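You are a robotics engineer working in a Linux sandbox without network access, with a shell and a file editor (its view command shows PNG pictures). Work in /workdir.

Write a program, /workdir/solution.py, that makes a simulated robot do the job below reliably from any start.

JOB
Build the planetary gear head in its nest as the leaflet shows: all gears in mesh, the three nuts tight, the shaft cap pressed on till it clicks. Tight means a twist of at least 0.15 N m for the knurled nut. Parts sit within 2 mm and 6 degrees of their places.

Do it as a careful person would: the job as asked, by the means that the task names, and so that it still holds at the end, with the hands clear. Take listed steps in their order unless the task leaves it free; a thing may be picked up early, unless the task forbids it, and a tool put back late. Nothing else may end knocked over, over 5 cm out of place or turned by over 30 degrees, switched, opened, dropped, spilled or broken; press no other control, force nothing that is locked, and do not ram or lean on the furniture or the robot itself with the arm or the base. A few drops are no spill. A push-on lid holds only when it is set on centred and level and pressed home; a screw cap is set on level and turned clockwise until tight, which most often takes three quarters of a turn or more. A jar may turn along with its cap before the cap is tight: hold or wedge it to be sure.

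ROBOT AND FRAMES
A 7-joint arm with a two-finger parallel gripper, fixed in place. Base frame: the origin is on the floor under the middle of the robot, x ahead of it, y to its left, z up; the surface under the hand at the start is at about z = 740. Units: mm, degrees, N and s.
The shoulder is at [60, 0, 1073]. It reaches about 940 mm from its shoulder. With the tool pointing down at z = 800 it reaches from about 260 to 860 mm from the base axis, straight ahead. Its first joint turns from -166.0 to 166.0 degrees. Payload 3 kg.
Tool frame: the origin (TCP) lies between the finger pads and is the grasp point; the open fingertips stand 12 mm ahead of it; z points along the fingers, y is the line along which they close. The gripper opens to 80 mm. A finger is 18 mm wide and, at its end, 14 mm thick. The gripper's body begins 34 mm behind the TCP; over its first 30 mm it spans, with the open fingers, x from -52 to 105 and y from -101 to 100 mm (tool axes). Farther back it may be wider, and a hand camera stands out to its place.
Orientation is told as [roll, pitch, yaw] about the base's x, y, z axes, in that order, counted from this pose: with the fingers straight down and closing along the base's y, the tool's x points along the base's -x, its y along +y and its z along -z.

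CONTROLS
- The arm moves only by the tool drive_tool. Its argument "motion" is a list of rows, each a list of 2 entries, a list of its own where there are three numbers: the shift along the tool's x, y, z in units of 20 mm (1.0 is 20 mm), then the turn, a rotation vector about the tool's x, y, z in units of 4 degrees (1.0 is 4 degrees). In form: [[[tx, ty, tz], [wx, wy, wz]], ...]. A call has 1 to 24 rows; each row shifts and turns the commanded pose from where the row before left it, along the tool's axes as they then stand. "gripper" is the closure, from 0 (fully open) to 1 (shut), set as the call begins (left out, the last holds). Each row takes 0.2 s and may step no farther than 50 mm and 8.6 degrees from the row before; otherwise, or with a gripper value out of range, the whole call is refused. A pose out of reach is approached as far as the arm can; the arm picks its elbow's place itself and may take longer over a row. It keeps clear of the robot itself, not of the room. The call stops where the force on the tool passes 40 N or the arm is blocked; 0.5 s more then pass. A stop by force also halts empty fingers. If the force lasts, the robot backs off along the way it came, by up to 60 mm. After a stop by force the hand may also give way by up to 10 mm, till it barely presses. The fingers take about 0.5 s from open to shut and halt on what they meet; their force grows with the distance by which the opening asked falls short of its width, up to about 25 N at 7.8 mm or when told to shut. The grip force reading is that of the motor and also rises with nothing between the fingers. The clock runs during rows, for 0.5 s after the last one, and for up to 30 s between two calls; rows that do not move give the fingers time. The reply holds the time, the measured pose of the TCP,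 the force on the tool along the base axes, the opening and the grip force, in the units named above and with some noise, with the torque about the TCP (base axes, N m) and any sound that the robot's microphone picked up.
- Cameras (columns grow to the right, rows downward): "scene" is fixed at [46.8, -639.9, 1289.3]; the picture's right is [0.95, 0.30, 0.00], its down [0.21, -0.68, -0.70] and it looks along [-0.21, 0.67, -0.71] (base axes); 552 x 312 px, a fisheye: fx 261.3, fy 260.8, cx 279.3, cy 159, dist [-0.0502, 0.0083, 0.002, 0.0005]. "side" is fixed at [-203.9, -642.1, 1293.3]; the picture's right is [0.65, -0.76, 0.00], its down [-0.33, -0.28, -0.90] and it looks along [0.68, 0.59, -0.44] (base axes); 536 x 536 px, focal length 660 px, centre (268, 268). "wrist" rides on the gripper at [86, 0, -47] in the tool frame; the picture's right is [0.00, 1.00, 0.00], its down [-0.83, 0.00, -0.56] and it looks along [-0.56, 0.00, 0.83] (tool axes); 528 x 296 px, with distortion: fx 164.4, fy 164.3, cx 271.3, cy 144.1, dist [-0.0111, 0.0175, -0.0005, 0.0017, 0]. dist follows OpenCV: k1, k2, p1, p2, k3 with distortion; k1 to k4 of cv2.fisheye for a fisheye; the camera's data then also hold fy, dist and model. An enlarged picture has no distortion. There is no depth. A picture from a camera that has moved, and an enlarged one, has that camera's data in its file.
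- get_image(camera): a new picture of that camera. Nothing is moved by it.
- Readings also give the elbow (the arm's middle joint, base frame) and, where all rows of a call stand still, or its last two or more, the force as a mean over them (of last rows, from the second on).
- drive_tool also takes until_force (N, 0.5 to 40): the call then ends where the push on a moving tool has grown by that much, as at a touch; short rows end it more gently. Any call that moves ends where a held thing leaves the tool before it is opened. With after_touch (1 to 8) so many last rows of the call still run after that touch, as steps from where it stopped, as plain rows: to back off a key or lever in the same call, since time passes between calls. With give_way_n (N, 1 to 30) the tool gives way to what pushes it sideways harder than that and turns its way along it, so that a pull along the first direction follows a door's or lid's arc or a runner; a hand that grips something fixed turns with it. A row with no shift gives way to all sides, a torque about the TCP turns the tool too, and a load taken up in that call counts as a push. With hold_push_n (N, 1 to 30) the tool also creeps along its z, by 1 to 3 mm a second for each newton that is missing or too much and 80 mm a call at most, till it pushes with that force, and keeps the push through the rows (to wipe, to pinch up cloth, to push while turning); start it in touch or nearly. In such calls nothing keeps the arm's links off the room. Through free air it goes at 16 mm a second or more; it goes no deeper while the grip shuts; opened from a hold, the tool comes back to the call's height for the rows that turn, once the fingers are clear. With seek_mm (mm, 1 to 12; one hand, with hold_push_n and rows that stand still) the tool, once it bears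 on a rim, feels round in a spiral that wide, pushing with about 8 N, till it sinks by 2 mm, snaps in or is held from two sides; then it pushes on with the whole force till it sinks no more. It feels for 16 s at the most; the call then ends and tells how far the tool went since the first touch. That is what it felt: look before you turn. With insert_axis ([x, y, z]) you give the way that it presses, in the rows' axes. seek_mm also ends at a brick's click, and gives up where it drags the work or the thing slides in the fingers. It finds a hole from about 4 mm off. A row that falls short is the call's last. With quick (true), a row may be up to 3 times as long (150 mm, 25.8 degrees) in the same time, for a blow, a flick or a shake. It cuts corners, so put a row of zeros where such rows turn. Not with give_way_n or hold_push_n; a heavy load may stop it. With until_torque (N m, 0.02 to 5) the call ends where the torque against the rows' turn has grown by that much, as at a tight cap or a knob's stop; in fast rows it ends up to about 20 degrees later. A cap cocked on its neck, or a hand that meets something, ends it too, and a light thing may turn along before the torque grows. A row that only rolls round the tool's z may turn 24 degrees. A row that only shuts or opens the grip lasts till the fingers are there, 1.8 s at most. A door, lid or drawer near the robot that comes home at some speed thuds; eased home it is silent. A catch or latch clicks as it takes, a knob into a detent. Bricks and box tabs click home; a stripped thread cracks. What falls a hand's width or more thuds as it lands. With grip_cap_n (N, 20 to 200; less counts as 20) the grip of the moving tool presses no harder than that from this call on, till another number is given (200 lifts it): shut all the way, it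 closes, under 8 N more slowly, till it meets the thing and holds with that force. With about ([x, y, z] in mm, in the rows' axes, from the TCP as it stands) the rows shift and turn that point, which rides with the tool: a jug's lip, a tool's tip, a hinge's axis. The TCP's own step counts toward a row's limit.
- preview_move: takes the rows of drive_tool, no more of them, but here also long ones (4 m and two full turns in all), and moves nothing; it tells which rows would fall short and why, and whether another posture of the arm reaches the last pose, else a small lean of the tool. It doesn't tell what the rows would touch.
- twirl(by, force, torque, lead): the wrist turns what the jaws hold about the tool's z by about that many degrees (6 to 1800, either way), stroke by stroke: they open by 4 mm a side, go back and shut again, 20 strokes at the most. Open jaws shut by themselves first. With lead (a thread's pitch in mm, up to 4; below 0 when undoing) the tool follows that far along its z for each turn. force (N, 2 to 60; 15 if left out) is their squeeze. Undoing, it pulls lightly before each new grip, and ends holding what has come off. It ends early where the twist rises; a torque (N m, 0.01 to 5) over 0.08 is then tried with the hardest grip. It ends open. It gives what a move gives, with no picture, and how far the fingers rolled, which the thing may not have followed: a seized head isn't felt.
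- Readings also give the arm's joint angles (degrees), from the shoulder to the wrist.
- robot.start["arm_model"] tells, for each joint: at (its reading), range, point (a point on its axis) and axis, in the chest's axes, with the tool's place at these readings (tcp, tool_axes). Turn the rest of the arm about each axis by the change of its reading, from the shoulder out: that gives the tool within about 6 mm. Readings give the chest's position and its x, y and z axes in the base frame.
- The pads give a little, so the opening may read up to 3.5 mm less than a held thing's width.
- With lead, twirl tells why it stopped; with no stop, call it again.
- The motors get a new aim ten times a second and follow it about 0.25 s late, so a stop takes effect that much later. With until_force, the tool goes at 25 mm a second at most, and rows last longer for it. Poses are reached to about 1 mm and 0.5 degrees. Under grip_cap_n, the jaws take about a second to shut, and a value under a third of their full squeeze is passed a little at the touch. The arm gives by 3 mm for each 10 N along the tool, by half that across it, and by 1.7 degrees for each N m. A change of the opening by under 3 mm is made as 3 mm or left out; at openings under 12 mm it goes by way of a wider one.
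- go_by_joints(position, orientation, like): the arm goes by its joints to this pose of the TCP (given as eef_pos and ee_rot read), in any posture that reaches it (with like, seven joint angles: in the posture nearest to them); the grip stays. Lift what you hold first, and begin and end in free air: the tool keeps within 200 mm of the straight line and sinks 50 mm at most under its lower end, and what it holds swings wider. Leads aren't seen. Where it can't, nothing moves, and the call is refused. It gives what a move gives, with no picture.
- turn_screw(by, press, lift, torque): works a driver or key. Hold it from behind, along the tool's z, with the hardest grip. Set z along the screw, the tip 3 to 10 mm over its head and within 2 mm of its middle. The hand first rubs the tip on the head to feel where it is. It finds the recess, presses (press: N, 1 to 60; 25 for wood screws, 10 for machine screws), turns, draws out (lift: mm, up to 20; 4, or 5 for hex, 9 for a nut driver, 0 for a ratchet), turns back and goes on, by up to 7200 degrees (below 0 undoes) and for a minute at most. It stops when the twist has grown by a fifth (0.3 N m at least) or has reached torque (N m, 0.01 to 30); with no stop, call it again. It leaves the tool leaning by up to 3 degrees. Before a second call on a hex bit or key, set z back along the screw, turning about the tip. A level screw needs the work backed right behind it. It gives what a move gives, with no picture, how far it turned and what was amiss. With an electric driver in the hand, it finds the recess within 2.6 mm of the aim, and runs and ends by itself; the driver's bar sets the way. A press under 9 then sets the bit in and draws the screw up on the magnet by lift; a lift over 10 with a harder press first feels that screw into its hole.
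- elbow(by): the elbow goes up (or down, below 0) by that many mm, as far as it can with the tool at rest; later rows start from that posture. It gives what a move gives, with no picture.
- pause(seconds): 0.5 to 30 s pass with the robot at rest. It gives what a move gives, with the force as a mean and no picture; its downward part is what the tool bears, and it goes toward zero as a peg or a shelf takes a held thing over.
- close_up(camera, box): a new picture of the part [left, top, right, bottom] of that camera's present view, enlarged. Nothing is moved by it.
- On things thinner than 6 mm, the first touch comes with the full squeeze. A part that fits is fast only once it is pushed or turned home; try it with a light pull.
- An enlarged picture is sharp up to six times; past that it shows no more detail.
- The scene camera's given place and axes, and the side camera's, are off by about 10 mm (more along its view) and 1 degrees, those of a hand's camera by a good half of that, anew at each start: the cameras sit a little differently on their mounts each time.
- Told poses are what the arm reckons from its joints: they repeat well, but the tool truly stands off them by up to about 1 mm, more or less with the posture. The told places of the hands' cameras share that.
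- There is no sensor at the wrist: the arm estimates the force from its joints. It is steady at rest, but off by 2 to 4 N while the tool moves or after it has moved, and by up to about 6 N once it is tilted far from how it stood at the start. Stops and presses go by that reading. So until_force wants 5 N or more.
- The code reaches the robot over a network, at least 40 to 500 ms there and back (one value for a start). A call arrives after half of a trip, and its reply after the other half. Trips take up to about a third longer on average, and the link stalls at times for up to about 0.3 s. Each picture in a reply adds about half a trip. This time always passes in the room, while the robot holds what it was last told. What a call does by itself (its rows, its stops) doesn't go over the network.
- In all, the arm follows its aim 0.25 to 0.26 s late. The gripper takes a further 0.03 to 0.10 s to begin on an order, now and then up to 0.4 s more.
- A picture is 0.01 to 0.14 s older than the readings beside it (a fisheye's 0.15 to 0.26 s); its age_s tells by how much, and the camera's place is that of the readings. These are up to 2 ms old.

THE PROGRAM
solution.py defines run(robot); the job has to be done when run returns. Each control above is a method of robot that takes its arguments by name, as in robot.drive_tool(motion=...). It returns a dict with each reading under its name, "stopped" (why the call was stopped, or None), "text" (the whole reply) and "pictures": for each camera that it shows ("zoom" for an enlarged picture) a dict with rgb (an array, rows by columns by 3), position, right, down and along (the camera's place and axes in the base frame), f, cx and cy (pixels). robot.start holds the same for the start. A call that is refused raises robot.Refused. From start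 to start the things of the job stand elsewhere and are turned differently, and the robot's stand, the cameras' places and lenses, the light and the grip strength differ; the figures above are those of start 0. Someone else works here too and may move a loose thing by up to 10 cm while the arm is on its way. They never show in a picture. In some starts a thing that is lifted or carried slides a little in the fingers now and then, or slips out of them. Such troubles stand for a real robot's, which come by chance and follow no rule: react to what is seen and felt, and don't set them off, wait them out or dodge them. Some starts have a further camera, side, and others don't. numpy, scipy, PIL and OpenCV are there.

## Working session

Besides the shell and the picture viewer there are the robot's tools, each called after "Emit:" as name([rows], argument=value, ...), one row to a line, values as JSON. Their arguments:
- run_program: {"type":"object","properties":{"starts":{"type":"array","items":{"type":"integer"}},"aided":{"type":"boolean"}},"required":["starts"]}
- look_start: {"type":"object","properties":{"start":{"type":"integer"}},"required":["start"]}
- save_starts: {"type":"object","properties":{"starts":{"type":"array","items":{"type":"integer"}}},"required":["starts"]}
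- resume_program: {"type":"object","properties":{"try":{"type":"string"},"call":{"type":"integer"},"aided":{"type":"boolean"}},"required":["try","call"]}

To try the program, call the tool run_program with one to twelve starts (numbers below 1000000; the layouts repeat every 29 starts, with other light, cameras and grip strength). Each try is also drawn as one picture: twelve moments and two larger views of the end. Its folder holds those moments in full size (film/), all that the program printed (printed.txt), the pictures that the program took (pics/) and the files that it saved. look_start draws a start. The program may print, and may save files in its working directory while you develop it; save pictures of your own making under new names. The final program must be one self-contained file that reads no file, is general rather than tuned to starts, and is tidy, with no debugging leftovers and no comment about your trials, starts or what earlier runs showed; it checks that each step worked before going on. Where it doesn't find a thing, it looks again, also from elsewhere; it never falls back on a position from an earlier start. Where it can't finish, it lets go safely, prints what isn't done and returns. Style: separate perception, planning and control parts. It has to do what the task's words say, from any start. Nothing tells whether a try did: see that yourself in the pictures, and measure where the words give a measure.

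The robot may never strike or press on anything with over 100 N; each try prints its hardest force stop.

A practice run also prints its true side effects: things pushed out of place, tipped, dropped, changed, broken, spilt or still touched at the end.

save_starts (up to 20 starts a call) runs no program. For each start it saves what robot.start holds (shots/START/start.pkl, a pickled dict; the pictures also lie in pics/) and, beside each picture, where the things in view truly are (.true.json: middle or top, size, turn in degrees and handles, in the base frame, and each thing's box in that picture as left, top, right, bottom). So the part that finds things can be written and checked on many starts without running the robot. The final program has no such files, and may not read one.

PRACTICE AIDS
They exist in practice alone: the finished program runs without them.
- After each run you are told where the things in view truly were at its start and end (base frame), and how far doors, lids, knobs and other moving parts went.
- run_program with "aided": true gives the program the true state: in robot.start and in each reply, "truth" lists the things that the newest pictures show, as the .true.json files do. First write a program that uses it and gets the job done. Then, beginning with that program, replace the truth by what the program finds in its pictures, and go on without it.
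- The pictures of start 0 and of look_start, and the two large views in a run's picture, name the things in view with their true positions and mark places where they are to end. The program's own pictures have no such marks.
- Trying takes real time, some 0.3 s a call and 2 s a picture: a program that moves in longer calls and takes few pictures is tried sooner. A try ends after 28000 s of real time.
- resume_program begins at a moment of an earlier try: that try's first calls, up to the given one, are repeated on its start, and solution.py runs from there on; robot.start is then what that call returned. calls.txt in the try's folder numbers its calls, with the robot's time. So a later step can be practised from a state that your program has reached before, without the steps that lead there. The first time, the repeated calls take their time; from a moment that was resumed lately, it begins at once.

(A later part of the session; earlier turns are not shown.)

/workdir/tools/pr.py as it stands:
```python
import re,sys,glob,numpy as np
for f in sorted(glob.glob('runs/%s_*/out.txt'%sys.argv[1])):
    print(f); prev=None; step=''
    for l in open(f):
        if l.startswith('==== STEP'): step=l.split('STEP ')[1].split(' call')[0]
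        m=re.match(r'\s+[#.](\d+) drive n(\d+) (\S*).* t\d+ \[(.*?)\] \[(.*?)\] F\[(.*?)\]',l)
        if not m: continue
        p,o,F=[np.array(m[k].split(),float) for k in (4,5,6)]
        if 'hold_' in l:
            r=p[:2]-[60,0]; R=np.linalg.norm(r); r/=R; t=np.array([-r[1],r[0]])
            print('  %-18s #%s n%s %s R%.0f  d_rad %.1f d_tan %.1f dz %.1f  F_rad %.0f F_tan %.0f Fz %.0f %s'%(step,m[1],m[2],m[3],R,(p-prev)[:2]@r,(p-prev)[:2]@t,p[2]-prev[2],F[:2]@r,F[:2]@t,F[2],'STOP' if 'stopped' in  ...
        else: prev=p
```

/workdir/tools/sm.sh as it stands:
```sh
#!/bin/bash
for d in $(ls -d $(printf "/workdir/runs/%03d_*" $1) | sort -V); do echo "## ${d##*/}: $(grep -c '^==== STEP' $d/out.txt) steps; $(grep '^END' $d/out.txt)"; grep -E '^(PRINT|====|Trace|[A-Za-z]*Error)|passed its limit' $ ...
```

Emit:
run_program(starts=[0,3,7,21,60,62,63,69])

```text
start 0: the program ran to its end; ended at 1319 s after 771 calls; force stops 1, the hardest at 54 N; side effects: none; picture: runs/037_start0/film.png
truly, at the start (base frame, mm): output flange middle [599.0, 150.0, 776.0], turned -176.0 degrees; gear head bearing middle [608.0, 494.0, 745.0], turned -171.0 degrees; gear head bearing middle [346.0, 146.0, 745.0], turned -129.0 degrees; output carrier middle [467.0, -22.0, 772.0], turned -102.0 degrees; stage carrier middle [379.0, -74.0, 755.0], turned 158.0 degrees; tall ring gear middle [485.0, 233.0, 755.0], turned 85.0 degrees; short ring gear middle [583.0, -66.0, 749.0], turned 8.0 degrees; steel planet gear middle [382.0, 332.0, 746.0], turned 1.0 degrees; steel planet gear middle [553.0, 569.0, 746.0], turned 71.0 degrees; steel planet gear middle [659.0, 409.0, 746.0], turned -26.0 degrees; nylon planet gear middle [490.0, -404.0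, 746.0], turned 29.0 degrees; nylon planet gear middle [600.0, 57.0, 746.0], turned -104.0 degrees; nylon planet gear middle [301.0, -256.0, 746.0], turned -103.0 degrees; input pinion middle [450.0, -201.0, 763.0], turned 115.0 degrees; input flange middle [592.0, -289.0, 749.0], turned -148.0 degrees; knurled nut middle [285.0, -182.0, 748.0], turned 165.0 degrees
truly, at the end (base frame, mm): output flange middle [456.0, 93.0, 810.0], turned -120.0 degrees; gear head bearing middle [460.0, 100.0, 848.0], turned 157.0 degrees; gear head bearing middle [460.0, 99.0, 790.0], turned -99.0 degrees; output carrier middle [460.0, 99.0, 781.0], turned -180.0 degrees; stage carrier middle [461.0, 99.0, 816.0], turned 179.0 degrees; tall ring gear middle [456.0, 105.0, 797.0], turned 120.0 degrees; short ring gear middle [467.0, 100.0, 822.0], turned 0.0 degrees; steel planet gear middle [481.0, 99.0, 807.0], turned -46.0 degrees; steel planet gear middle [450.0, 82.0, 807.0], turned 23.0 degrees; steel planet gear middle [450.0, 117.0, 807.0], turned 73.0 degrees; nylon planet gear middle [450.0, 82.0, 825.0], turned 92.0 degrees; nylon planet gear middle [481.0, 99.0, 825.0], turned -91.0 degrees; nylon planet gear middle [451.0, 117.0, 825.0], turned -15.0 degrees; input pinion middle [460.0, 100.0, 842.0], turned 163.0 degrees; input flange middle [456.0, 93.0, 841.0], turned -120.0 degrees; knurled nut middle [438.0, 61.0, 848.0], turned -41.0 degrees

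start 3: the program ran to its end; ended at 1731 s after 826 calls; force stops 3, the hardest at 45 N; side effects: none; picture: runs/037_start3/film.png
truly, at the start (base frame, mm): output flange middle [438.0, 513.0, 776.0], turned 171.0 degrees; gear head bearing middle [321.0, 443.0, 745.0], turned 105.0 degrees; gear head bearing middle [90.0, 809.0, 745.0], turned 44.0 degrees; output carrier middle [160.0, 482.0, 772.0], turned 102.0 degrees; stage carrier middle [235.0, 405.0, 755.0], turned -76.0 degrees; tall ring gear middle [171.0, 640.0, 755.0], turned -4.0 degrees; short ring gear middle [557.0, 292.0, 749.0], turned -155.0 degrees; steel planet gear middle [89.0, 708.0, 746.0], turned -110.0 degrees; steel planet gear middle [392.0, 766.0, 746.0], turned 80.0 degrees; steel planet gear middle [258.0, 563.0, 746.0], turned -100.0 degrees; nylon planet gear middle [249.0, 301.0, 746.0], turned 32.0 degrees; nylon planet gear middle [550.0, -69.0, 746.0], turned -106.0 degrees; nylon planet gear middle [652.0, 156.0, 746.0], turned 69.0 degrees; input pinion middle [455.0, 257.0, 763.0], turned 61.0 degrees; input flange middle [749.0, 197.0, 749.0], turned 31.0 degrees; knurled nut middle [587.0, 201.0, 748.0], turned -43.0 degrees
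truly, at the end (base frame, mm): output flange middle [354.0, 362.0, 810.0], turned 165.0 degrees; gear head bearing middle [361.0, 360.0, 848.0], turned 10.0 degrees; output carrier middle [361.0, 361.0, 781.0], turned 106.0 degrees; stage carrier middle [360.0, 360.0, 816.0], turned -146.0 degrees; tall ring gear middle [363.0, 354.0, 797.0], turned -75.0 degrees; short ring gear middle [354.0, 362.0, 822.0], turned 164.0 degrees; steel planet gear middle [367.0, 341.0, 807.0], turned -154.0 degrees; steel planet gear middle [375.0, 376.0, 807.0], turned -154.0 degrees; nylon planet gear middle [377.0, 372.0, 825.0], turned 61.0 degrees; nylon planet gear middle [362.0, 340.0, 825.0], turned -56.0 degrees; nylon planet gear middle [342.0, 369.0, 825.0], turned 133.0 degrees; input pinion middle [361.0, 360.0, 842.0], turned 60.0 degrees; input flange middle [366.0, 366.0, 841.0], turned 45.0 degrees; knurled nut middle [393.0, 392.0, 848.0], turned 68.0 degrees; knurled nut middle [318.0, 372.0, 848.0], turned -21.0 degrees; knurled nut middle [372.0, 317.0, 848.0], turned -59.0 degrees

start 7: the program ran to its end; ended at 1489 s after 771 calls; force stops 1, the hardest at 40 N; side effects: none; picture: runs/037_start7/film.png
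truly, at the start (base frame, mm): output flange middle [424.0, 385.0, 776.0], turned 14.0 degrees; gear head bearing middle [582.0, 347.0, 745.0], turned -141.0 degrees; gear head bearing middle [347.0, 200.0, 745.0], turned 15.0 degrees; output carrier middle [651.0, 18.0, 772.0], turned -85.0 degrees; stage carrier middle [502.0, -233.0, 755.0], turned -166.0 degrees; tall ring gear middle [558.0, 235.0, 755.0], turned -25.0 degrees; short ring gear middle [376.0, -58.0, 749.0], turned -105.0 degrees; steel planet gear middle [397.0, 39.0, 746.0], turned 22.0 degrees; steel planet gear middle [653.0, 229.0, 746.0], turned 171.0 degrees; steel planet gear middle [651.0, 482.0, 746.0], turned -91.0 degrees; nylon planet gear middle [571.0, -352.0, 746.0], turned 103.0 degrees; nylon planet gear middle [645.0, -521.0, 746.0], turned 172.0 degrees; nylon planet gear middle [352.0, -196.0, 746.0], turned -164.0 degrees; input pinion middle [643.0, -206.0, 763.0], turned 19.0 degrees; input flange middle [546.0, -122.0, 749.0], turned -82.0 degrees; knurled nut middle [525.0, -332.0, 748.0], turned -65.0 degrees
truly, at the end (base frame, mm): output flange middle [517.0, 0.0, 810.0], turned 0.0 degrees; gear head bearing middle [510.0, 0.0, 848.0], turned -156.0 degrees; gear head bearing middle [510.0, 0.0, 790.0], turned 1.0 degrees; output carrier middle [510.0, 0.0, 781.0], turned -60.0 degrees; stage carrier middle [510.0, 0.0, 816.0], turned 180.0 degrees; tall ring gear middle [517.0, 0.0, 797.0], turned 0.0 degrees; short ring gear middle [506.0, -6.0, 822.0], turned -120.0 degrees; steel planet gear middle [530.0, 0.0, 807.0], turned 24.0 degrees; steel planet gear middle [500.0, 17.0, 807.0], turned -120.0 degrees; steel planet gear middle [500.0, -18.0, 807.0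], turned -120.0 degrees; nylon planet gear middle [500.0, 17.0, 825.0], turned -47.0 degrees; nylon planet gear middle [500.0, -18.0, 825.0], turned -145.0 degrees; nylon planet gear middle [530.0, 0.0, 825.0], turned -121.0 degrees; input pinion middle [511.0, 0.0, 842.0], turned 31.0 degrees; input flange middle [507.0, -6.0, 841.0], turned -120.0 degrees; knurled nut middle [488.0, 38.0, 848.0], turned 88.0 degrees

start 21: the program ran to its end; ended at 1451 s after 797 calls; force stops 0; side effects: gear nut2 on the floor; picture: runs/037_start21/film.png
truly, at the start (base frame, mm): output flange middle [427.0, -66.0, 776.0], turned -139.0 degrees; gear head bearing middle [512.0, 96.0, 745.0], turned -168.0 degrees; gear head bearing middle [542.0, 222.0, 745.0], turned 163.0 degrees; output carrier middle [777.0, 406.0, 772.0], turned -65.0 degrees; stage carrier middle [643.0, 75.0, 755.0], turned -104.0 degrees; tall ring gear middle [662.0, 243.0, 755.0], turned 153.0 degrees; short ring gear middle [493.0, -356.0, 749.0], turned -136.0 degrees; steel planet gear middle [413.0, 227.0, 746.0], turned -46.0 degrees; steel planet gear middle [456.0, 73.0, 746.0], turned 171.0 degrees; steel planet gear middle [671.0, 410.0, 746.0], turned 162.0 degrees; nylon planet gear middle [857.0, -194.0, 746.0], turned 19.0 degrees; nylon planet gear middle [483.0, -188.0, 746.0], turned 52.0 degrees; nylon planet gear middle [808.0, -417.0, 746.0], turned -87.0 degrees; input pinion middle [657.0, -456.0, 763.0], turned -144.0 degrees; input flange middle [643.0, -316.0, 749.0], turned 149.0 degrees; knurled nut middle [615.0, -211.0, 748.0], turned 105.0 degrees
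truly, at the end (base frame, mm): output flange middle [557.0, -6.0, 810.0], turned -120.0 degrees; gear head bearing middle [560.0, 0.0, 790.0], turned 176.0 degrees; gear head bearing middle [542.0, 222.0, 745.0], turned 163.0 degrees; output carrier middle [560.0, 0.0, 781.0], turned -60.0 degrees; stage carrier middle [561.0, -1.0, 816.0], turned 62.0 degrees; tall ring gear middle [557.0, 6.0, 797.0], turned 120.0 degrees; short ring gear middle [557.0, -6.0, 822.0], turned -120.0 degrees; steel planet gear middle [550.0, 17.0, 807.0], turned -49.0 degrees; steel planet gear middle [581.0, 0.0, 807.0], turned -168.0 degrees; steel planet gear middle [550.0, -18.0, 807.0], turned 117.0 degrees; nylon planet gear middle [550.0, 17.0, 825.0], turned 23.0 degrees; nylon planet gear middle [581.0, 0.0, 825.0], turned 72.0 degrees; nylon planet gear middle [551.0, -19.0, 825.0], turned -81.0 degrees; input pinion middle [559.0, -1.0, 842.0], turned -123.0 degrees; input flange middle [557.0, 6.0, 841.0], turned 120.0 degrees; knurled nut middle [609.0, -49.0, 755.0], turned 145.0 degrees

start 60: the program ran to its end; ended at 517 s after 283 calls; force stops 1, the hardest at 40 N; side effects: none; picture: runs/037_start60/film.png
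truly, at the start (base frame, mm): output flange middle [334.0, 132.0, 776.0], turned -68.0 degrees; gear head bearing middle [554.0, 486.0, 745.0], turned 84.0 degrees; gear head bearing middle [330.0, 36.0, 745.0], turned -165.0 degrees; output carrier middle [490.0, 93.0, 759.0], turned 80.0 degrees; stage carrier middle [427.0, -136.0, 755.0], turned 56.0 degrees; tall ring gear middle [713.0, 295.0, 755.0], turned 132.0 degrees; short ring gear middle [595.0, -147.0, 749.0], turned -166.0 degrees; steel planet gear middle [582.0, 230.0, 746.0], turned 178.0 degrees; steel planet gear middle [639.0, 396.0, 746.0], turned -51.0 degrees; steel planet gear middle [538.0, 376.0, 746.0], turned -75.0 degrees; nylon planet gear middle [387.0, -347.0, 746.0], turned -95.0 degrees; nylon planet gear middle [589.0, -11.0, 746.0], turned 125.0 degrees; nylon planet gear middle [472.0, -260.0, 746.0], turned 73.0 degrees; input pinion middle [376.0, -36.0, 763.0], turned -67.0 degrees; input flange middle [623.0, -288.0, 749.0], turned 57.0 degrees; knurled nut middle [318.0, -166.0, 748.0], turned 107.0 degrees
truly, at the end (base frame, mm): output flange middle [457.0, -6.0, 810.0], turned -120.0 degrees; gear head bearing middle [554.0, 486.0, 745.0], turned 84.0 degrees; gear head bearing middle [460.0, 0.0, 790.0], turned -74.0 degrees; output carrier middle [527.0, 193.0, 759.0], turned -178.0 degrees; stage carrier middle [427.0, -136.0, 755.0], turned 56.0 degrees; tall ring gear middle [713.0, 295.0, 755.0], turned 132.0 degrees; short ring gear middle [595.0, -147.0, 749.0], turned -166.0 degrees; steel planet gear middle [582.0, 230.0, 746.0], turned 178.0 degrees; steel planet gear middle [639.0, 396.0, 746.0], turned -51.0 degrees; steel planet gear middle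 [538.0, 376.0, 746.0], turned -75.0 degrees; nylon planet gear middle [387.0, -347.0, 746.0], turned -95.0 degrees; nylon planet gear middle [589.0, -11.0, 746.0], turned 125.0 degrees; nylon planet gear middle [472.0, -260.0, 746.0], turned 73.0 degrees; input pinion middle [376.0, -36.0, 763.0], turned -67.0 degrees; input flange middle [623.0, -288.0, 749.0], turned 57.0 degrees; knurled nut middle [318.0, -166.0, 748.0], turned 107.0 degrees

start 62: the program ran to its end; ended at 474 s after 241 calls; force stops 0; side effects: gear output is still touched; picture: runs/037_start62/film.png
truly, at the start (base frame, mm): output flange middle [288.0, 475.0, 776.0], turned 123.0 degrees; gear head bearing middle [261.0, 582.0, 745.0], turned 126.0 degrees; gear head bearing middle [452.0, 643.0, 745.0], turned -3.0 degrees; output carrier middle [384.0, 335.0, 778.0], turned 142.0 degrees; stage carrier middle [610.0, 377.0, 755.0], turned -55.0 degrees; tall ring gear middle [163.0, 818.0, 755.0], turned 81.0 degrees; short ring gear middle [519.0, 447.0, 749.0], turned -68.0 degrees; steel planet gear middle [157.0, 542.0, 746.0], turned -177.0 degrees; steel planet gear middle [167.0, 472.0, 746.0], turned -150.0 degrees; steel planet gear middle [58.0, 614.0, 746.0], turned -169.0 degrees; nylon planet gear middle [639.0, 86.0, 746.0], turned -79.0 degrees; nylon planet gear middle [438.0, 285.0, 746.0], turned 48.0 degrees; nylon planet gear middle [844.0, 147.0, 746.0], turned -132.0 degrees; input pinion middle [697.0, 150.0, 763.0], turned 132.0 degrees; input flange middle [645.0, 249.0, 749.0], turned -177.0 degrees; knurled nut middle [472.0, 66.0, 748.0], turned -78.0 degrees
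truly, at the end (base frame, mm): output flange middle [401.0, 401.0, 810.0], turned 45.0 degrees; gear head bearing middle [396.0, 396.0, 790.0], turned 111.0 degrees; gear head bearing middle [452.0, 643.0, 745.0], turned -3.0 degrees; output carrier middle [433.0, 115.0, 1062.0], turned -176.0 degrees; stage carrier middle [610.0, 377.0, 755.0], turned -55.0 degrees; tall ring gear middle [163.0, 818.0, 755.0], turned 81.0 degrees; short ring gear middle [519.0, 447.0, 749.0], turned -68.0 degrees; steel planet gear middle [157.0, 542.0, 746.0], turned -177.0 degrees; steel planet gear middle [167.0, 472.0, 746.0], turned -150.0 degrees; steel planet gear middle [58.0, 614.0, 746.0], turned -169.0 degrees; nylon planet gear middle [639.0, 86.0, 746.0], turned -79.0 degrees; nylon planet gear middle [438.0, 285.0, 746.0], turned 48.0 degrees; nylon planet gear middle [844.0, 147.0, 746.0], turned -132.0 degrees; input pinion middle [697.0, 150.0, 763.0], turned 132.0 degrees; input flange middle [645.0, 249.0, 749.0], turned -177.0 degrees; knurled nut middle [472.0, 66.0, 748.0], turned -78.0 degrees

start 63: the program ran to its end; ended at 556 s after 296 calls; force stops 0; side effects: none; picture: runs/037_start63/film.png
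truly, at the start (base frame, mm): output flange middle [509.0, -58.0, 776.0], turned -4.0 degrees; gear head bearing middle [637.0, -15.0, 745.0], turned -9.0 degrees; gear head bearing middle [635.0, -312.0, 745.0], turned 127.0 degrees; output carrier middle [403.0, -115.0, 772.0], turned 59.0 degrees; stage carrier middle [416.0, -641.0, 755.0], turned 114.0 degrees; tall ring gear middle [781.0, -18.0, 755.0], turned 42.0 degrees; short ring gear middle [536.0, -238.0, 749.0], turned 168.0 degrees; steel planet gear middle [451.0, -164.0, 746.0], turned 55.0 degrees; steel planet gear middle [828.0, -112.0, 746.0], turned 88.0 degrees; nylon planet gear middle [413.0, -454.0, 746.0], turned -107.0 degrees; nylon planet gear middle [310.0, -329.0, 746.0], turned 142.0 degrees; nylon planet gear middle [233.0, -309.0, 746.0], turned 158.0 degrees; input pinion middle [91.0, -475.0, 763.0], turned -115.0 degrees; input flange middle [316.0, -716.0, 749.0], turned 73.0 degrees; knurled nut middle [371.0, -347.0, 748.0], turned 27.0 degrees; knurled nut middle [316.0, -398.0, 748.0], turned -6.0 degrees
truly, at the end (base frame, mm): output flange middle [437.0, -295.0, 810.0], turned -45.0 degrees; gear head bearing middle [637.0, -15.0, 745.0], turned -9.0 degrees; gear head bearing middle [432.0, -290.0, 790.0], turned 37.0 degrees; output carrier middle [432.0, -290.0, 781.0], turned 16.0 degrees; stage carrier middle [416.0, -641.0, 755.0], turned 114.0 degrees; tall ring gear middle [437.0, -295.0, 797.0], turned -45.0 degrees; short ring gear middle [536.0, -238.0, 749.0], turned 168.0 degrees; steel planet gear middle [446.0, -304.0, 807.0], turned 3.0 degrees; steel planet gear middle [885.0, -283.0, 746.0], turned -12.0 degrees; steel planet gear middle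 [437.0, -271.0, 807.0], turned 97.0 degrees; nylon planet gear middle [413.0, -454.0, 746.0], turned -107.0 degrees; nylon planet gear middle [310.0, -329.0, 746.0], turned 142.0 degrees; nylon planet gear middle [233.0, -309.0, 746.0], turned 158.0 degrees; input pinion middle [91.0, -475.0, 763.0], turned -115.0 degrees; input flange middle [316.0, -716.0, 749.0], turned 73.0 degrees; knurled nut middle [371.0, -347.0, 748.0], turned 27.0 degrees

start 69: the program ran to its end; ended at 1398 s after 763 calls; force stops 0; side effects: none; picture: runs/037_start69/film.png
truly, at the start (base frame, mm): output flange middle [247.0, 850.0, 776.0], turned 152.0 degrees; gear head bearing middle [288.0, 436.0, 745.0], turned -11.0 degrees; gear head bearing middle [322.0, 543.0, 745.0], turned 103.0 degrees; output carrier middle [504.0, 497.0, 758.0], turned 102.0 degrees; stage carrier middle [499.0, 581.0, 755.0], turned -135.0 degrees; tall ring gear middle [181.0, 697.0, 755.0], turned -134.0 degrees; short ring gear middle [518.0, 353.0, 749.0], turned 47.0 degrees; steel planet gear middle [39.0, 709.0, 746.0], turned -109.0 degrees; steel planet gear middle [300.0, 611.0, 746.0], turned -164.0 degrees; steel planet gear middle [209.0, 524.0, 746.0], turned -164.0 degrees; nylon planet gear middle [556.0, 128.0, 746.0], turned 10.0 degrees; nylon planet gear middle [373.0, 265.0, 746.0], turned -47.0 degrees; nylon planet gear middle [719.0, 301.0, 746.0], turned -143.0 degrees; input pinion middle [601.0, 265.0, 763.0], turned 4.0 degrees; input flange middle [638.0, 438.0, 749.0], turned -123.0 degrees; knurled nut middle [763.0, 395.0, 748.0], turned 125.0 degrees
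truly, at the end (base frame, mm): output flange middle [389.0, 468.0, 810.0], turned 164.0 degrees; gear head bearing middle [396.0, 467.0, 848.0], turned 34.0 degrees; gear head bearing middle [396.0, 467.0, 790.0], turned 58.0 degrees; output carrier middle [396.0, 467.0, 781.0], turned 105.0 degrees; stage carrier middle [396.0, 466.0, 816.0], turned -132.0 degrees; tall ring gear middle [389.0, 468.0, 797.0], turned 164.0 degrees; short ring gear middle [401.0, 471.0, 822.0], turned 45.0 degrees; steel planet gear middle [401.0, 447.0, 807.0], turned -150.0 degrees; steel planet gear middle [410.0, 481.0, 807.0], turned -171.0 degrees; steel planet gear middle [377.0, 472.0, 807.0], turned -148.0 degrees; nylon planet gear middle [402.0, 447.0, 825.0], turned 38.0 degrees; nylon planet gear middle [410.0, 482.0, 825.0], turned -56.0 degrees; nylon planet gear middle [377.0, 471.0, 825.0], turned -104.0 degrees; input pinion middle [396.0, 467.0, 842.0], turned 28.0 degrees; input flange middle [398.0, 460.0, 841.0], turned -76.0 degrees; knurled nut middle [407.0, 423.0, 848.0], turned -132.0 degrees
```

```bash
cd /workdir; bash tools/sm.sh 37; grep -h "TWIST" runs/037*/out.txt | tr '\n' ' '; python3 tools/pr.py 037 | grep "bearing\|cap\|runs"
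```

```text
## 037_start0: 19 steps; END real 3660 cpu 128
      2    [short ring gear/0] Trying again, as the short ring gear slipped out of the fingers.
   [nylon planet gear/1] #409 limit at 54
   [bearing/0 call 674] Trying again, as the bearing slipped out of the fingers.
   [shaft cap/0 call] The gear head is built.
## 037_start3: 19 steps; END real 5397 cpu 131
   [bearing/0 call 99] #132 limit at 42
   [steel planet gear/1] Trying again, as the steel planet gear slipped out of the fingers.
   [steel planet gear/2] Trying again, as the steel planet gear slipped out of the fingers.
   [nylon planet gear/0] #409 limit at 40
   [nylon planet gear/2] #469 limit at 45
   [shaft cap/0 call] The gear head is built.
## 037_start7: 19 steps; END real 3796 cpu 129
   [bearing/0 call 100] #124 limit at 40
   [nylon planet gear/1] Trying again, as the nylon planet gear slipped out of the fingers.
   [knurled nut/0 call] Trying again, as the knurled nut is not where it was just now.
   [shaft cap/0 call] The gear head is built.
## 037_start21: 16 steps; END real 2660 cpu 165
   [knurled nut/0 call] Trying again, as the knurled nut slipped out of the fingers.
      2    [knurled nut/1 call] Trying again, as the knurled nut slipped out of the fingers.
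      3    [knurled nut/1 call] Trying again, as the hand cannot get at the knurled nut.
   [knurled nut/1 call] Stopped: the knurled nut did not go in. Not built in: knurled nut, knurled nut, bearing, shaft cap.
## 037_start60: 3 steps; END real 539 cpu 103
   [bearing/0 call 104] #161 limit at 40
      5    [output carrier/0 call] Trying again, as the fingers met something on their way to the output carrier.
   [output carrier/0 call] Stopped: the output carrier did not go in. Not built in: output carrier, tall ring gear, steel planet gear, st
## 037_start62: 3 steps; END real 565 cpu 111
   [output carrier/0 call] Trying again, as the output carrier slipped out of the fingers.
      4    [output carrier/0 call] Trying again, as the arm did not get where it should (None).
   [output carrier/0 call] Stopped: the output carrier did not go in. Not built in: output carrier, tall ring gear, steel planet gear, st
## 037_start63: 7 steps; END real 622 cpu 90
      5    [steel planet gear/2] Trying again, as the hand cannot get at the steel planet gear.
   [steel planet gear/2] Stopped: the steel planet gear did not go in. Not built in: steel planet gear, stage carrier, short ring gear,
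## 037_start69: 19 steps; END real 3737 cpu 130
   [nylon planet gear/0] Trying again, as the nylon planet gear is not where it was just now.
   [shaft cap/0 call] The gear head is built.
  TWIST 0.21   TWIST 0.26   TWIST 0.22   TWIST 0.24   TWIST 0.24   TWIST 0.0   TWIST 0.0   TWIST 0.3   TWIST 0.0   TWIST 0.3   TWIST 0.25   TWIST 0.25   TWIST 0.3 runs/037_start0/out.txt
  bearing/0          #124 n8 hold_=13 R411  d_rad 0.0 d_tan 0.1 dz -0.8  F_rad -4 F_tan -1 Fz 13 
  bearing/0          #132 n22 hold_=28 R412  d_rad 0.3 d_tan -0.1 dz -4.9  F_rad -3 F_tan -3 Fz 28 
  bearing/0          #133 n5 hold_=3 R411  d_rad -1.2 d_tan 0.4 dz -5.1  F_rad -0 F_tan -2 Fz 2 
  bearing/0          #719 n24 hold_=8 R412  d_rad 0.7 d_tan -0.8 dz -3.4  F_rad -0 F_tan -1 Fz 8 
  bearing/0          #720 n8 hold_=13 R412  d_rad 0.5 d_tan -0.8 dz -4.8  F_rad -1 F_tan -2 Fz 13 
  bearing/0          #728 n22 hold_=28 R414  d_rad 0.3 d_tan 0.3 dz -17.2  F_rad -2 F_tan -0 Fz 26 
  bearing/0          #729 n5 hold_=3 R413  d_rad -0.4 d_tan 0.4 dz -17.1  F_rad 1 F_tan -1 Fz 4 
  shaft cap/0        #754 n8 hold_=13 R414  d_rad 0.2 d_tan -0.1 dz -9.6  F_rad 1 F_tan -1 Fz 13 snap
  shaft cap/0        #763 n22 hold_=28 R414  d_rad 0.6 d_tan 0.2 dz -0.7  F_rad -3 F_tan -4 Fz 28 
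  shaft cap/0        #764 n5 hold_=3 R414  d_rad 0.1 d_tan 0.3 dz -0.2  F_rad -1 F_tan -2 Fz 4 
runs/037_start21/out.txt
  bearing/0          #118 n8 hold_=13 R499  d_rad 0.1 d_tan -0.1 dz -0.5  F_rad -1 F_tan -1 Fz 13 
  bearing/0          #127 n22 hold_=28 R500  d_rad 0.8 d_tan -0.1 dz -4.9  F_rad -1 F_tan -0 Fz 28 
  bearing/0          #128 n5 hold_=3 R499  d_rad 0.0 d_tan -0.2 dz -4.9  F_rad 2 F_tan 0 Fz 4 
runs/037_start3/out.txt
  bearing/0          #122 n8 hold_=13 R469  d_rad 0.3 d_tan -0.1 dz -1.1  F_rad -1 F_tan 0 Fz 13 
  bearing/0          #132 n22 hold_=28 R469  d_rad 0.1 d_tan -0.3 dz -3.1  F_rad -4 F_tan -1 Fz 28 STOP
  bearing/0          #133 n5 hold_=3 R471  d_rad 2.0 d_tan -0.2 dz -3.8  F_rad -1 F_tan 1 Fz 1 
  bearing/0          #767 n8 hold_=13 R469  d_rad -0.1 d_tan 0.1 dz -3.4  F_rad -2 F_tan -1 Fz 12 
  bearing/0          #777 n22 hold_=28 R472  d_rad 0.7 d_tan 0.2 dz -17.3  F_rad 1 F_tan -1 Fz 25 
  bearing/0          #778 n5 hold_=3 R470  d_rad -0.6 d_tan 0.0 dz -17.4  F_rad 3 F_tan 1 Fz 4 
  shaft cap/0        #808 n8 hold_=13 R470  d_rad -0.2 d_tan 0.2 dz -8.0  F_rad -1 F_tan 0 Fz 13 snap
  shaft cap/0        #818 n22 hold_=28 R471  d_rad 0.4 d_tan -0.0 dz -0.6  F_rad -2 F_tan -2 Fz 28 
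  shaft cap/0        #819 n5 hold_=3 R471  d_rad 0.2 d_tan -0.1 dz -0.1  F_rad -1 F_tan -2 Fz 4 
runs/037_start60/out.txt
  bearing/0          #149 n8 hold_=13 R400  d_rad 0.6 d_tan 0.1 dz -2.0  F_rad 1 F_tan 0 Fz 13 
  bearing/0          #160 n22 hold_=28 R400  d_rad -0.1 d_tan 0.2 dz -3.6  F_rad -4 F_tan -0 Fz 28 
  bearing/0          #161 n5 hold_=3 R398  d_rad -1.4 d_tan 0.8 dz -3.4  F_rad -0 F_tan 2 Fz 0 STOP
runs/037_start62/out.txt
  bearing/0          #148 n8 hold_=13 R518  d_rad 0.5 d_tan -0.1 dz -1.3  F_rad -2 F_tan -3 Fz 13 
  bearing/0          #156 n22 hold_=28 R518  d_rad 0.4 d_tan 0.1 dz -3.9  F_rad -2 F_tan -1 Fz 28 
  bearing/0          #157 n5 hold_=3 R517  d_rad 0.1 d_tan 0.3 dz -3.7  F_rad 1 F_tan -2 Fz 1 
runs/037_start63/out.txt
  bearing/0          #155 n8 hold_=13 R470  d_rad -0.1 d_tan 0.4 dz -1.4  F_rad 1 F_tan 1 Fz 12 
  bearing/0          #165 n22 hold_=28 R471  d_rad 0.6 d_tan -0.1 dz -3.8  F_rad -1 F_tan 0 Fz 28 
  bearing/0          #166 n5 hold_=3 R469  d_rad -0.8 d_tan 0.2 dz -3.9  F_rad 1 F_tan 1 Fz 4 
runs/037_start69/out.txt
  bearing/0          #130 n8 hold_=13 R577  d_rad -0.1 d_tan 0.1 dz 0.0  F_rad 0 F_tan -2 Fz 13 
  bearing/0          #138 n22 hold_=28 R577  d_rad 0.5 d_tan 0.2 dz -5.6  F_rad -2 F_tan -2 Fz 28 
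  bearing/0          #139 n5 hold_=3 R576  d_rad -0.4 d_tan 0.4 dz -5.6  F_rad 1 F_tan -3 Fz 4 
  bearing/0          #704 n8 hold_=13 R575  d_rad 0.5 d_tan 0.4 dz -2.8  F_rad 2 F_tan -4 Fz 12 
  bearing/0          #713 n22 hold_=28 R575  d_rad -0.5 d_tan 0.5 dz -17.6  F_rad -3 F_tan -1 Fz 25 
  bearing/0          #714 n5 hold_=3 R574  d_rad -1.3 d_tan 0.6 dz -17.2  F_rad 1 F_tan -0 Fz 4 
  shaft cap/0        #742 n8 hold_=13 R575  d_rad 0.9 d_tan 0.1 dz -5.4  F_rad 1 F_tan -2 Fz 13 
  shaft cap/0        #753 n22 hold_=28 R575  d_rad -0.0 d_tan -0.1 dz -2.0  F_rad -1 F_tan -2 Fz 28 snap
  shaft cap/0        #754 n5 hold_=3 R575  d_rad -0.4 d_tan -0.1 dz -1.5  F_rad 2 F_tan -3 Fz 5 
runs/037_start7/out.txt
  bearing/0          #124 n8 hold_=13 R450  d_rad 0.1 d_tan 0.0 dz -0.5  F_rad 0 F_tan -1 Fz 0 STOP
  bearing/0          #132 n22 hold_=28 R451  d_rad 0.5 d_tan -0.1 dz -4.1  F_rad -5 F_tan -1 Fz 28 
  bearing/0          #133 n5 hold_=3 R450  d_rad -0.4 d_tan -0.0 dz -4.2  F_rad -1 F_tan -0 Fz 3 
  bearing/0          #713 n8 hold_=13 R450  d_rad 0.1 d_tan -0.2 dz -3.8  F_rad -2 F_tan -0 Fz 12 
  bearing/0          #724 n22 hold_=28 R451  d_rad -0.2 d_tan -0.3 dz -12.0  F_rad -5 F_tan -1 Fz 26 
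  bearing/0          #725 n24 hold_=28 R451  d_rad -0.4 d_tan -0.2 dz -17.4  F_rad -5 F_tan -1 Fz 28 
  bearing/0          #726 n5 hold_=3 R450  d_rad -0.6 d_tan -0.1 dz -17.3  F_rad -1 F_tan 0 Fz 4 
  shaft cap/0        #752 n8 hold_=13 R451  d_rad 0.6 d_tan -0.3 dz -5.6  F_rad -1 F_tan -2 Fz 12 
  shaft cap/0        #763 n22 hold_=28 R451  d_rad 0.3 d_tan -0.2 dz -1.8  F_rad -4 F_tan -2 Fz 28 snap
  shaft cap/0        #764 n5 hold_=3 R451  d_rad 0.0 d_tan 0.0 dz -1.3  F_rad -0 F_tan -1 Fz 4 
```

```bash
cd /workdir; awk '/STEP output carrier/,0' runs/037_start60/out.txt | cut -c1-210 | head -70; echo ......; grep -n "output carrier" runs/037_start60/out.txt | head -20 | cut -c1-200
```

```text
==== STEP output carrier/0 call 167 real 406
  plan (grip(0.0, 0.0) lean -34 gap 4, False) heading -216
   #168 drive n1 gripp=0.262 t326 [472.5 22.5 880.9] [-0.4 0.1 60.1] F[0 0 -1] w59.1 g0 J3=39 J7=-58 
> look_closely output carrier [514.05 76.84 744.97] yaw 48.9 tilt 63.9 -215.66
    .169 drive n14  t330 [461.0 114.4 881.2] [0.3 0.1 144.4] F[0 0 -1] w59.1 g0 J3=41 J7=-129 
   #170 elbow n0 by=200 t331 [461.1 114.0 881.2] [0.3 0.1 144.2] F[0 0 -1] w59.1 g0 J3=41 J7=-129 out of reach, approached as far as the arm can: row 1
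    .171 drive n3  t332 [461.2 115.2 865.3] [-0.2 0.3 144.7] F[0 0 0] w59.1 g0 J3=40 J7=-126 
  identify look_closely [483.47  98.  ] -> None
  shot 21 id look_closely
> survey fn [490.74  93.56 759.04] (320.00)
   #173 drive n1 gripp=0 t334 [461.2 115.3 865.4] [-0.2 0.3 144.7] F[0 0 0] w80.1 g0 J3=40 J7=-126 
    .174 drive n12  t338 [447.1 117.2 986.2] [-0.3 20.2 145.6] F[0 0 0] w80.1 g0 J3=49 J7=-132 
   #175 elbow n0 by=200 t339 [446.6 117.9 986.3] [-0.2 20.1 145.6] F[-1 0 -1] w80.1 g0 J3=12 J7=-108 out of reach, approached as far as the arm can: row 1
    .176 drive n2  t340 [446.8 117.3 987.0] [-0.3 20.1 145.1] F[-2 1 -1] w80.1 g0 J3=12 J7=-108 
  patches 1
  shot 22 scan
  identify scan [521.2  193.35] -> output carrier [546.40 215.01 745.42] yaw 140.6 tilt 64.0
  shot 23 id scan
  plan (grip(0.0, 0.0) lean -42 gap 10, False) heading -132
   #179 drive n1 gripp=0.188 t347 [446.9 117.4 987.0] [0.2 19.9 145.3] F[-1 1 -1] w65.1 g0 J3=13 J7=-108 
> look_closely output carrier [546.40 215.01 745.42] yaw 140.6 tilt 64.0 -132.02
    .180 drive n14  t351 [486.4 149.4 986.5] [0.2 19.9 -131.6] F[-1 -1 -2] w65.1 g0 J3=-42 J7=-209 
   #181 elbow n0 by=200 t352 [486.6 148.9 986.6] [0.1 20.0 -131.9] F[0 -1 -2] w65.1 g0 J3=-42 J7=-208 out of reach, approached as far as the arm can: row 1
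    .182 drive n16  t356 [486.9 148.9 840.0] [0.1 20.0 -131.9] F[0 -2 -2] w65.1 g0 J3=-136 J7=-204 
  identify look_closely [526.29 191.72] -> output carrier [546.36 214.65 745.33] yaw 140.6 tilt 64.1
  shot 24 id look_closely
  plan (grip(0.0, 0.0) lean -42 gap 10, False) heading -132
> pick output carrier [546.36 214.65 745.33] yaw 140.6 tilt 64.1 view grip(0.0, 0.0) lean -42 gap 10
    .184 drive n5  t362 [515.3 180.0 840.4] [0.0 41.9 -132.1] F[1 -3 0] w65.1 g0 J3=-144 J7=-204 
   #185 elbow n0 by=200 t363 [515.0 179.8 840.1] [-0.1 41.9 -132.2] F[0 -3 0] w65.1 g0 J3=-144 J7=-204 out of reach, approached as far as the arm can: row 1
    .186 drive n4  t364 [516.0 179.2 816.4] [-0.8 41.6 -132.5] F[1 -2 -1] w65.1 g0 J3=-146 J7=-209 
   #187 drive n2  t365 [516.0 179.1 816.4] [-0.8 41.6 -132.5] F[1 -2 -1] w65.1 g0 J3=-146 J7=-209 out of reach, approached as far as the arm can: row 1 (row 1: joint 6, 7 at its end (1 is at the shoulder); shor
  measure [546.41 214.56 745.64] yaw 140.4 tilt 64.1 moved [ 0.06 -0.09  0.31] score 0.64
  shot 25 measure
    .189 drive n2  t367 [516.9 179.7 815.4] [-0.8 41.6 -132.5] F[1 -2 0] w65.1 g0 J3=-146 J7=-209 
   #190 drive n2  t368 [516.9 179.7 815.4] [-0.8 41.6 -132.5] F[1 -2 0] w65.1 g0 J3=-146 J7=-209 out of reach, approached as far as the arm can: row 1 (row 1: joint 6, 7 at its end (1 is at the shoulder); short
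    .191 drive n6  t370 [516.6 179.7 815.3] [-0.1 41.5 -132.0] F[1 -2 -1] w65.1 g0 J3=-146 J7=-210 
   #192 drive n6  t372 [516.3 180.4 814.9] [-0.1 41.5 -132.0] F[1 -2 -2] w65.1 g0 J3=-146 J7=-210 out of reach, approached as far as the arm can: row 5 (row 5: joint 6, 7 at its end (1 is at the shoulder); shor
    .193 drive n6  t374 [516.3 180.2 814.9] [-0.1 41.5 -132.0] F[0 -2 0] w65.1 g0 J3=-146 J7=-210 
    .194 drive n6  t376 [516.0 179.9 814.3] [-0.2 41.0 -132.1] F[2 -2 -1] w65.1 g0 J3=-146 J7=-210 
    .195 drive n6  t378 [515.0 180.3 813.9] [-0.3 41.0 -132.1] F[1 -2 -1] w65.1 g0 J3=-146 J7=-210 
   #196 drive n11 until=8 t379 [517.0 179.8 802.8] [-1.1 40.5 -132.0] F[1 -2 -1] w65.1 g0 J3=-147 J7=-210 out of reach, approached as far as the arm can: row 4 (row 4: joint 6, 7 at its end (1 is at the shoulde
     tips 16.3 
! pick the fingers met something on their way to the output carrier
PRINT Trying again, as the fingers met something on their way to the output carrier.
> recover output carrier/0 the fingers met something on their way to the output carrier
    .197 drive n5  t381 [517.3 179.4 838.6] [-1.0 40.5 -132.0] F[1 -1 -1] w65.1 g0 J3=-142 J7=-205 
   #198 elbow n0 by=200 t382 [517.2 179.8 838.6] [-1.0 40.6 -132.0] F[1 -1 0] w65.1 g0 J3=-153 J7=-193 out of reach, approached as far as the arm can: row 1
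   #199 drive n4  t383 [516.1 179.7 821.6] [0.0 41.8 -132.2] F[0 -1 1] w65.1 g0 J3=-145 J7=-209 out of reach, approached as far as the arm can: row 3 (row 3: joint 6, 7 at its end (1 is at the shoulder); short 
    .200 drive n3  t385 [516.3 179.2 815.2] [-0.8 41.4 -132.2] F[2 -2 1] w65.1 g0 J3=-146 J7=-209 
> survey fn [517.  179.8 802.8] (320.00)
   #201 drive n1 gripp=0 t386 [516.3 179.2 815.2] [-0.8 41.4 -132.2] F[2 -1 1] w80.1 g0 J3=-146 J7=-209 
  plan (grip(0.0, 0.0) lean -42 gap 10, False) heading -132
   #202 drive n1 gripp=0.188 t387 [516.3 179.1 814.7] [-0.8 41.4 -132.2] F[2 -1 1] w65.1 g0 J3=-146 J7=-210 
> look_closely output carrier [546.41 214.56 745.64] yaw 140.4 tilt 64.1 -132.19
    .203 drive n6  t389 [484.8 149.2 837.1] [0.5 20.6 -132.4] F[0 0 -1] w65.1 g0 J3=-140 J7=-201 
   #204 elbow n0 by=200 t390 [485.2 149.7 837.3] [0.6 20.6 -132.3] F[0 0 -1] w65.1 g0 J3=-140 J7=-201 out of reach, approached as far as the arm can: row 1
    .205 drive n2  t392 [487.0 149.0 840.1] [-0.1 20.2 -132.6] F[1 -1 -2] w65.1 g0 J3=-138 J7=-194 
  identify look_closely [526.1  191.37] -> output carrier [546.46 214.45 745.32] yaw 140.5 tilt 64.1
  shot 26 id look_closely
  plan (grip(0.0, 0.0) lean -42 gap 10, False) heading -132
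> pick output carrier [546.46 214.45 745.32] yaw 140.5 tilt 64.1 view grip(0.0, 0.0) lean -42 gap 10
    .207 drive n5  t398 [514.6 179.3 840.1] [-0.3 41.8 -132.1] F[1 -1 -1] w65.1 g0 J3=-147 J7=-201 
   #208 elbow n0 by=200 t399 [514.6 179.2 839.9] [-0.4 41.9 -132.2] F[1 -1 -2] w65.1 g0 J3=-147 J7=-201 out of reach, approached as far as the arm can: row 1
    .209 drive n4  t400 [516.7 179.3 817.3] [-0.6 41.5 -132.2] F[0 -1 -1] w65.1 g0 J3=-146 J7=-208 
   #210 drive n2  t401 [516.6 179.2 817.3] [-0.6 41.5 -132.2] F[0 -1 -1] w65.1 g0 J3=-146 J7=-208 out of reach, approached as far as the arm can: row 1 (row 1: joint 6, 7 at its end (1 is at the shoulder); shor
  measure [546.45 214.53 745.44] yaw 140.5 tilt 64.1 moved [-0.01  0.09  0.12] score 0.67
  shot 27 measure
   #212 drive n3  t403 [516.6 179.4 816.1] [-0.6 41.4 -132.2] F[0 -1 0] w65.1 g0 J3=-146 J7=-208 out of reach, approached as far as the arm can: row 2 (row 2: joint 6, 7 at its end (1 is at the shoulder); short
    .213 drive n2  t404 [516.6 179.3 815.1] [-0.6 41.4 -132.2] F[0 -1 0] w65.1 g0 J3=-146 J7=-209 
......
33:  identify scan [485.72 106.56] -> output carrier [514.05 76.84 744.47] yaw 48.9 tilt 63.9
214:==== STEP output carrier/0 call 167 real 406
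217:> look_closely output carrier [514.05 76.84 744.97] yaw 48.9 tilt 63.9 -215.66
230:  identify scan [521.2  193.35] -> output carrier [546.40 215.01 745.42] yaw 140.6 tilt 64.0
234:> look_closely output carrier [546.40 215.01 745.42] yaw 140.6 tilt 64.0 -132.02
238:  identify look_closely [526.29 191.72] -> output carrier [546.36 214.65 745.33] yaw 140.6 tilt 64.1
241:> pick output carrier [546.36 214.65 745.33] yaw 140.6 tilt 64.1 view grip(0.0, 0.0) lean -42 gap 10
257:! pick the fingers met something on their way to the output carrier
258:PRINT Trying again, as the fingers met something on their way to the output carrier.
259:> recover output carrier/0 the fingers met something on their way to the output carrier
268:> look_closely output carrier [546.41 214.56 745.64] yaw 140.4 tilt 64.1 -132.19
272:  identify look_closely [526.1  191.37] -> output carrier [546.46 214.45 745.32] yaw 140.5 tilt 64.1
275:> pick output carrier [546.46 214.45 745.32] yaw 140.5 tilt 64.1 view grip(0.0, 0.0) lean -42 gap 10
289:! pick the fingers met something on their way to the output carrier
290:PRINT Trying again, as the fingers met something on their way to the output carrier.
291:> recover output carrier/0 the fingers met something on their way to the output carrier
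300:> look_closely output carrier [546.45 214.53 745.44] yaw 140.5 tilt 64.1 -132.09
304:  identify look_closely [526.29 191.19] -> output carrier [546.31 215.02 745.40] yaw 140.6 tilt 64.1
307:> pick output carrier [546.31 215.02 745.40] yaw 140.6 tilt 64.1 view grip(0.0, 0.0) lean -42 gap 10
320:! pick the fingers met something on their way to the output carrier
```

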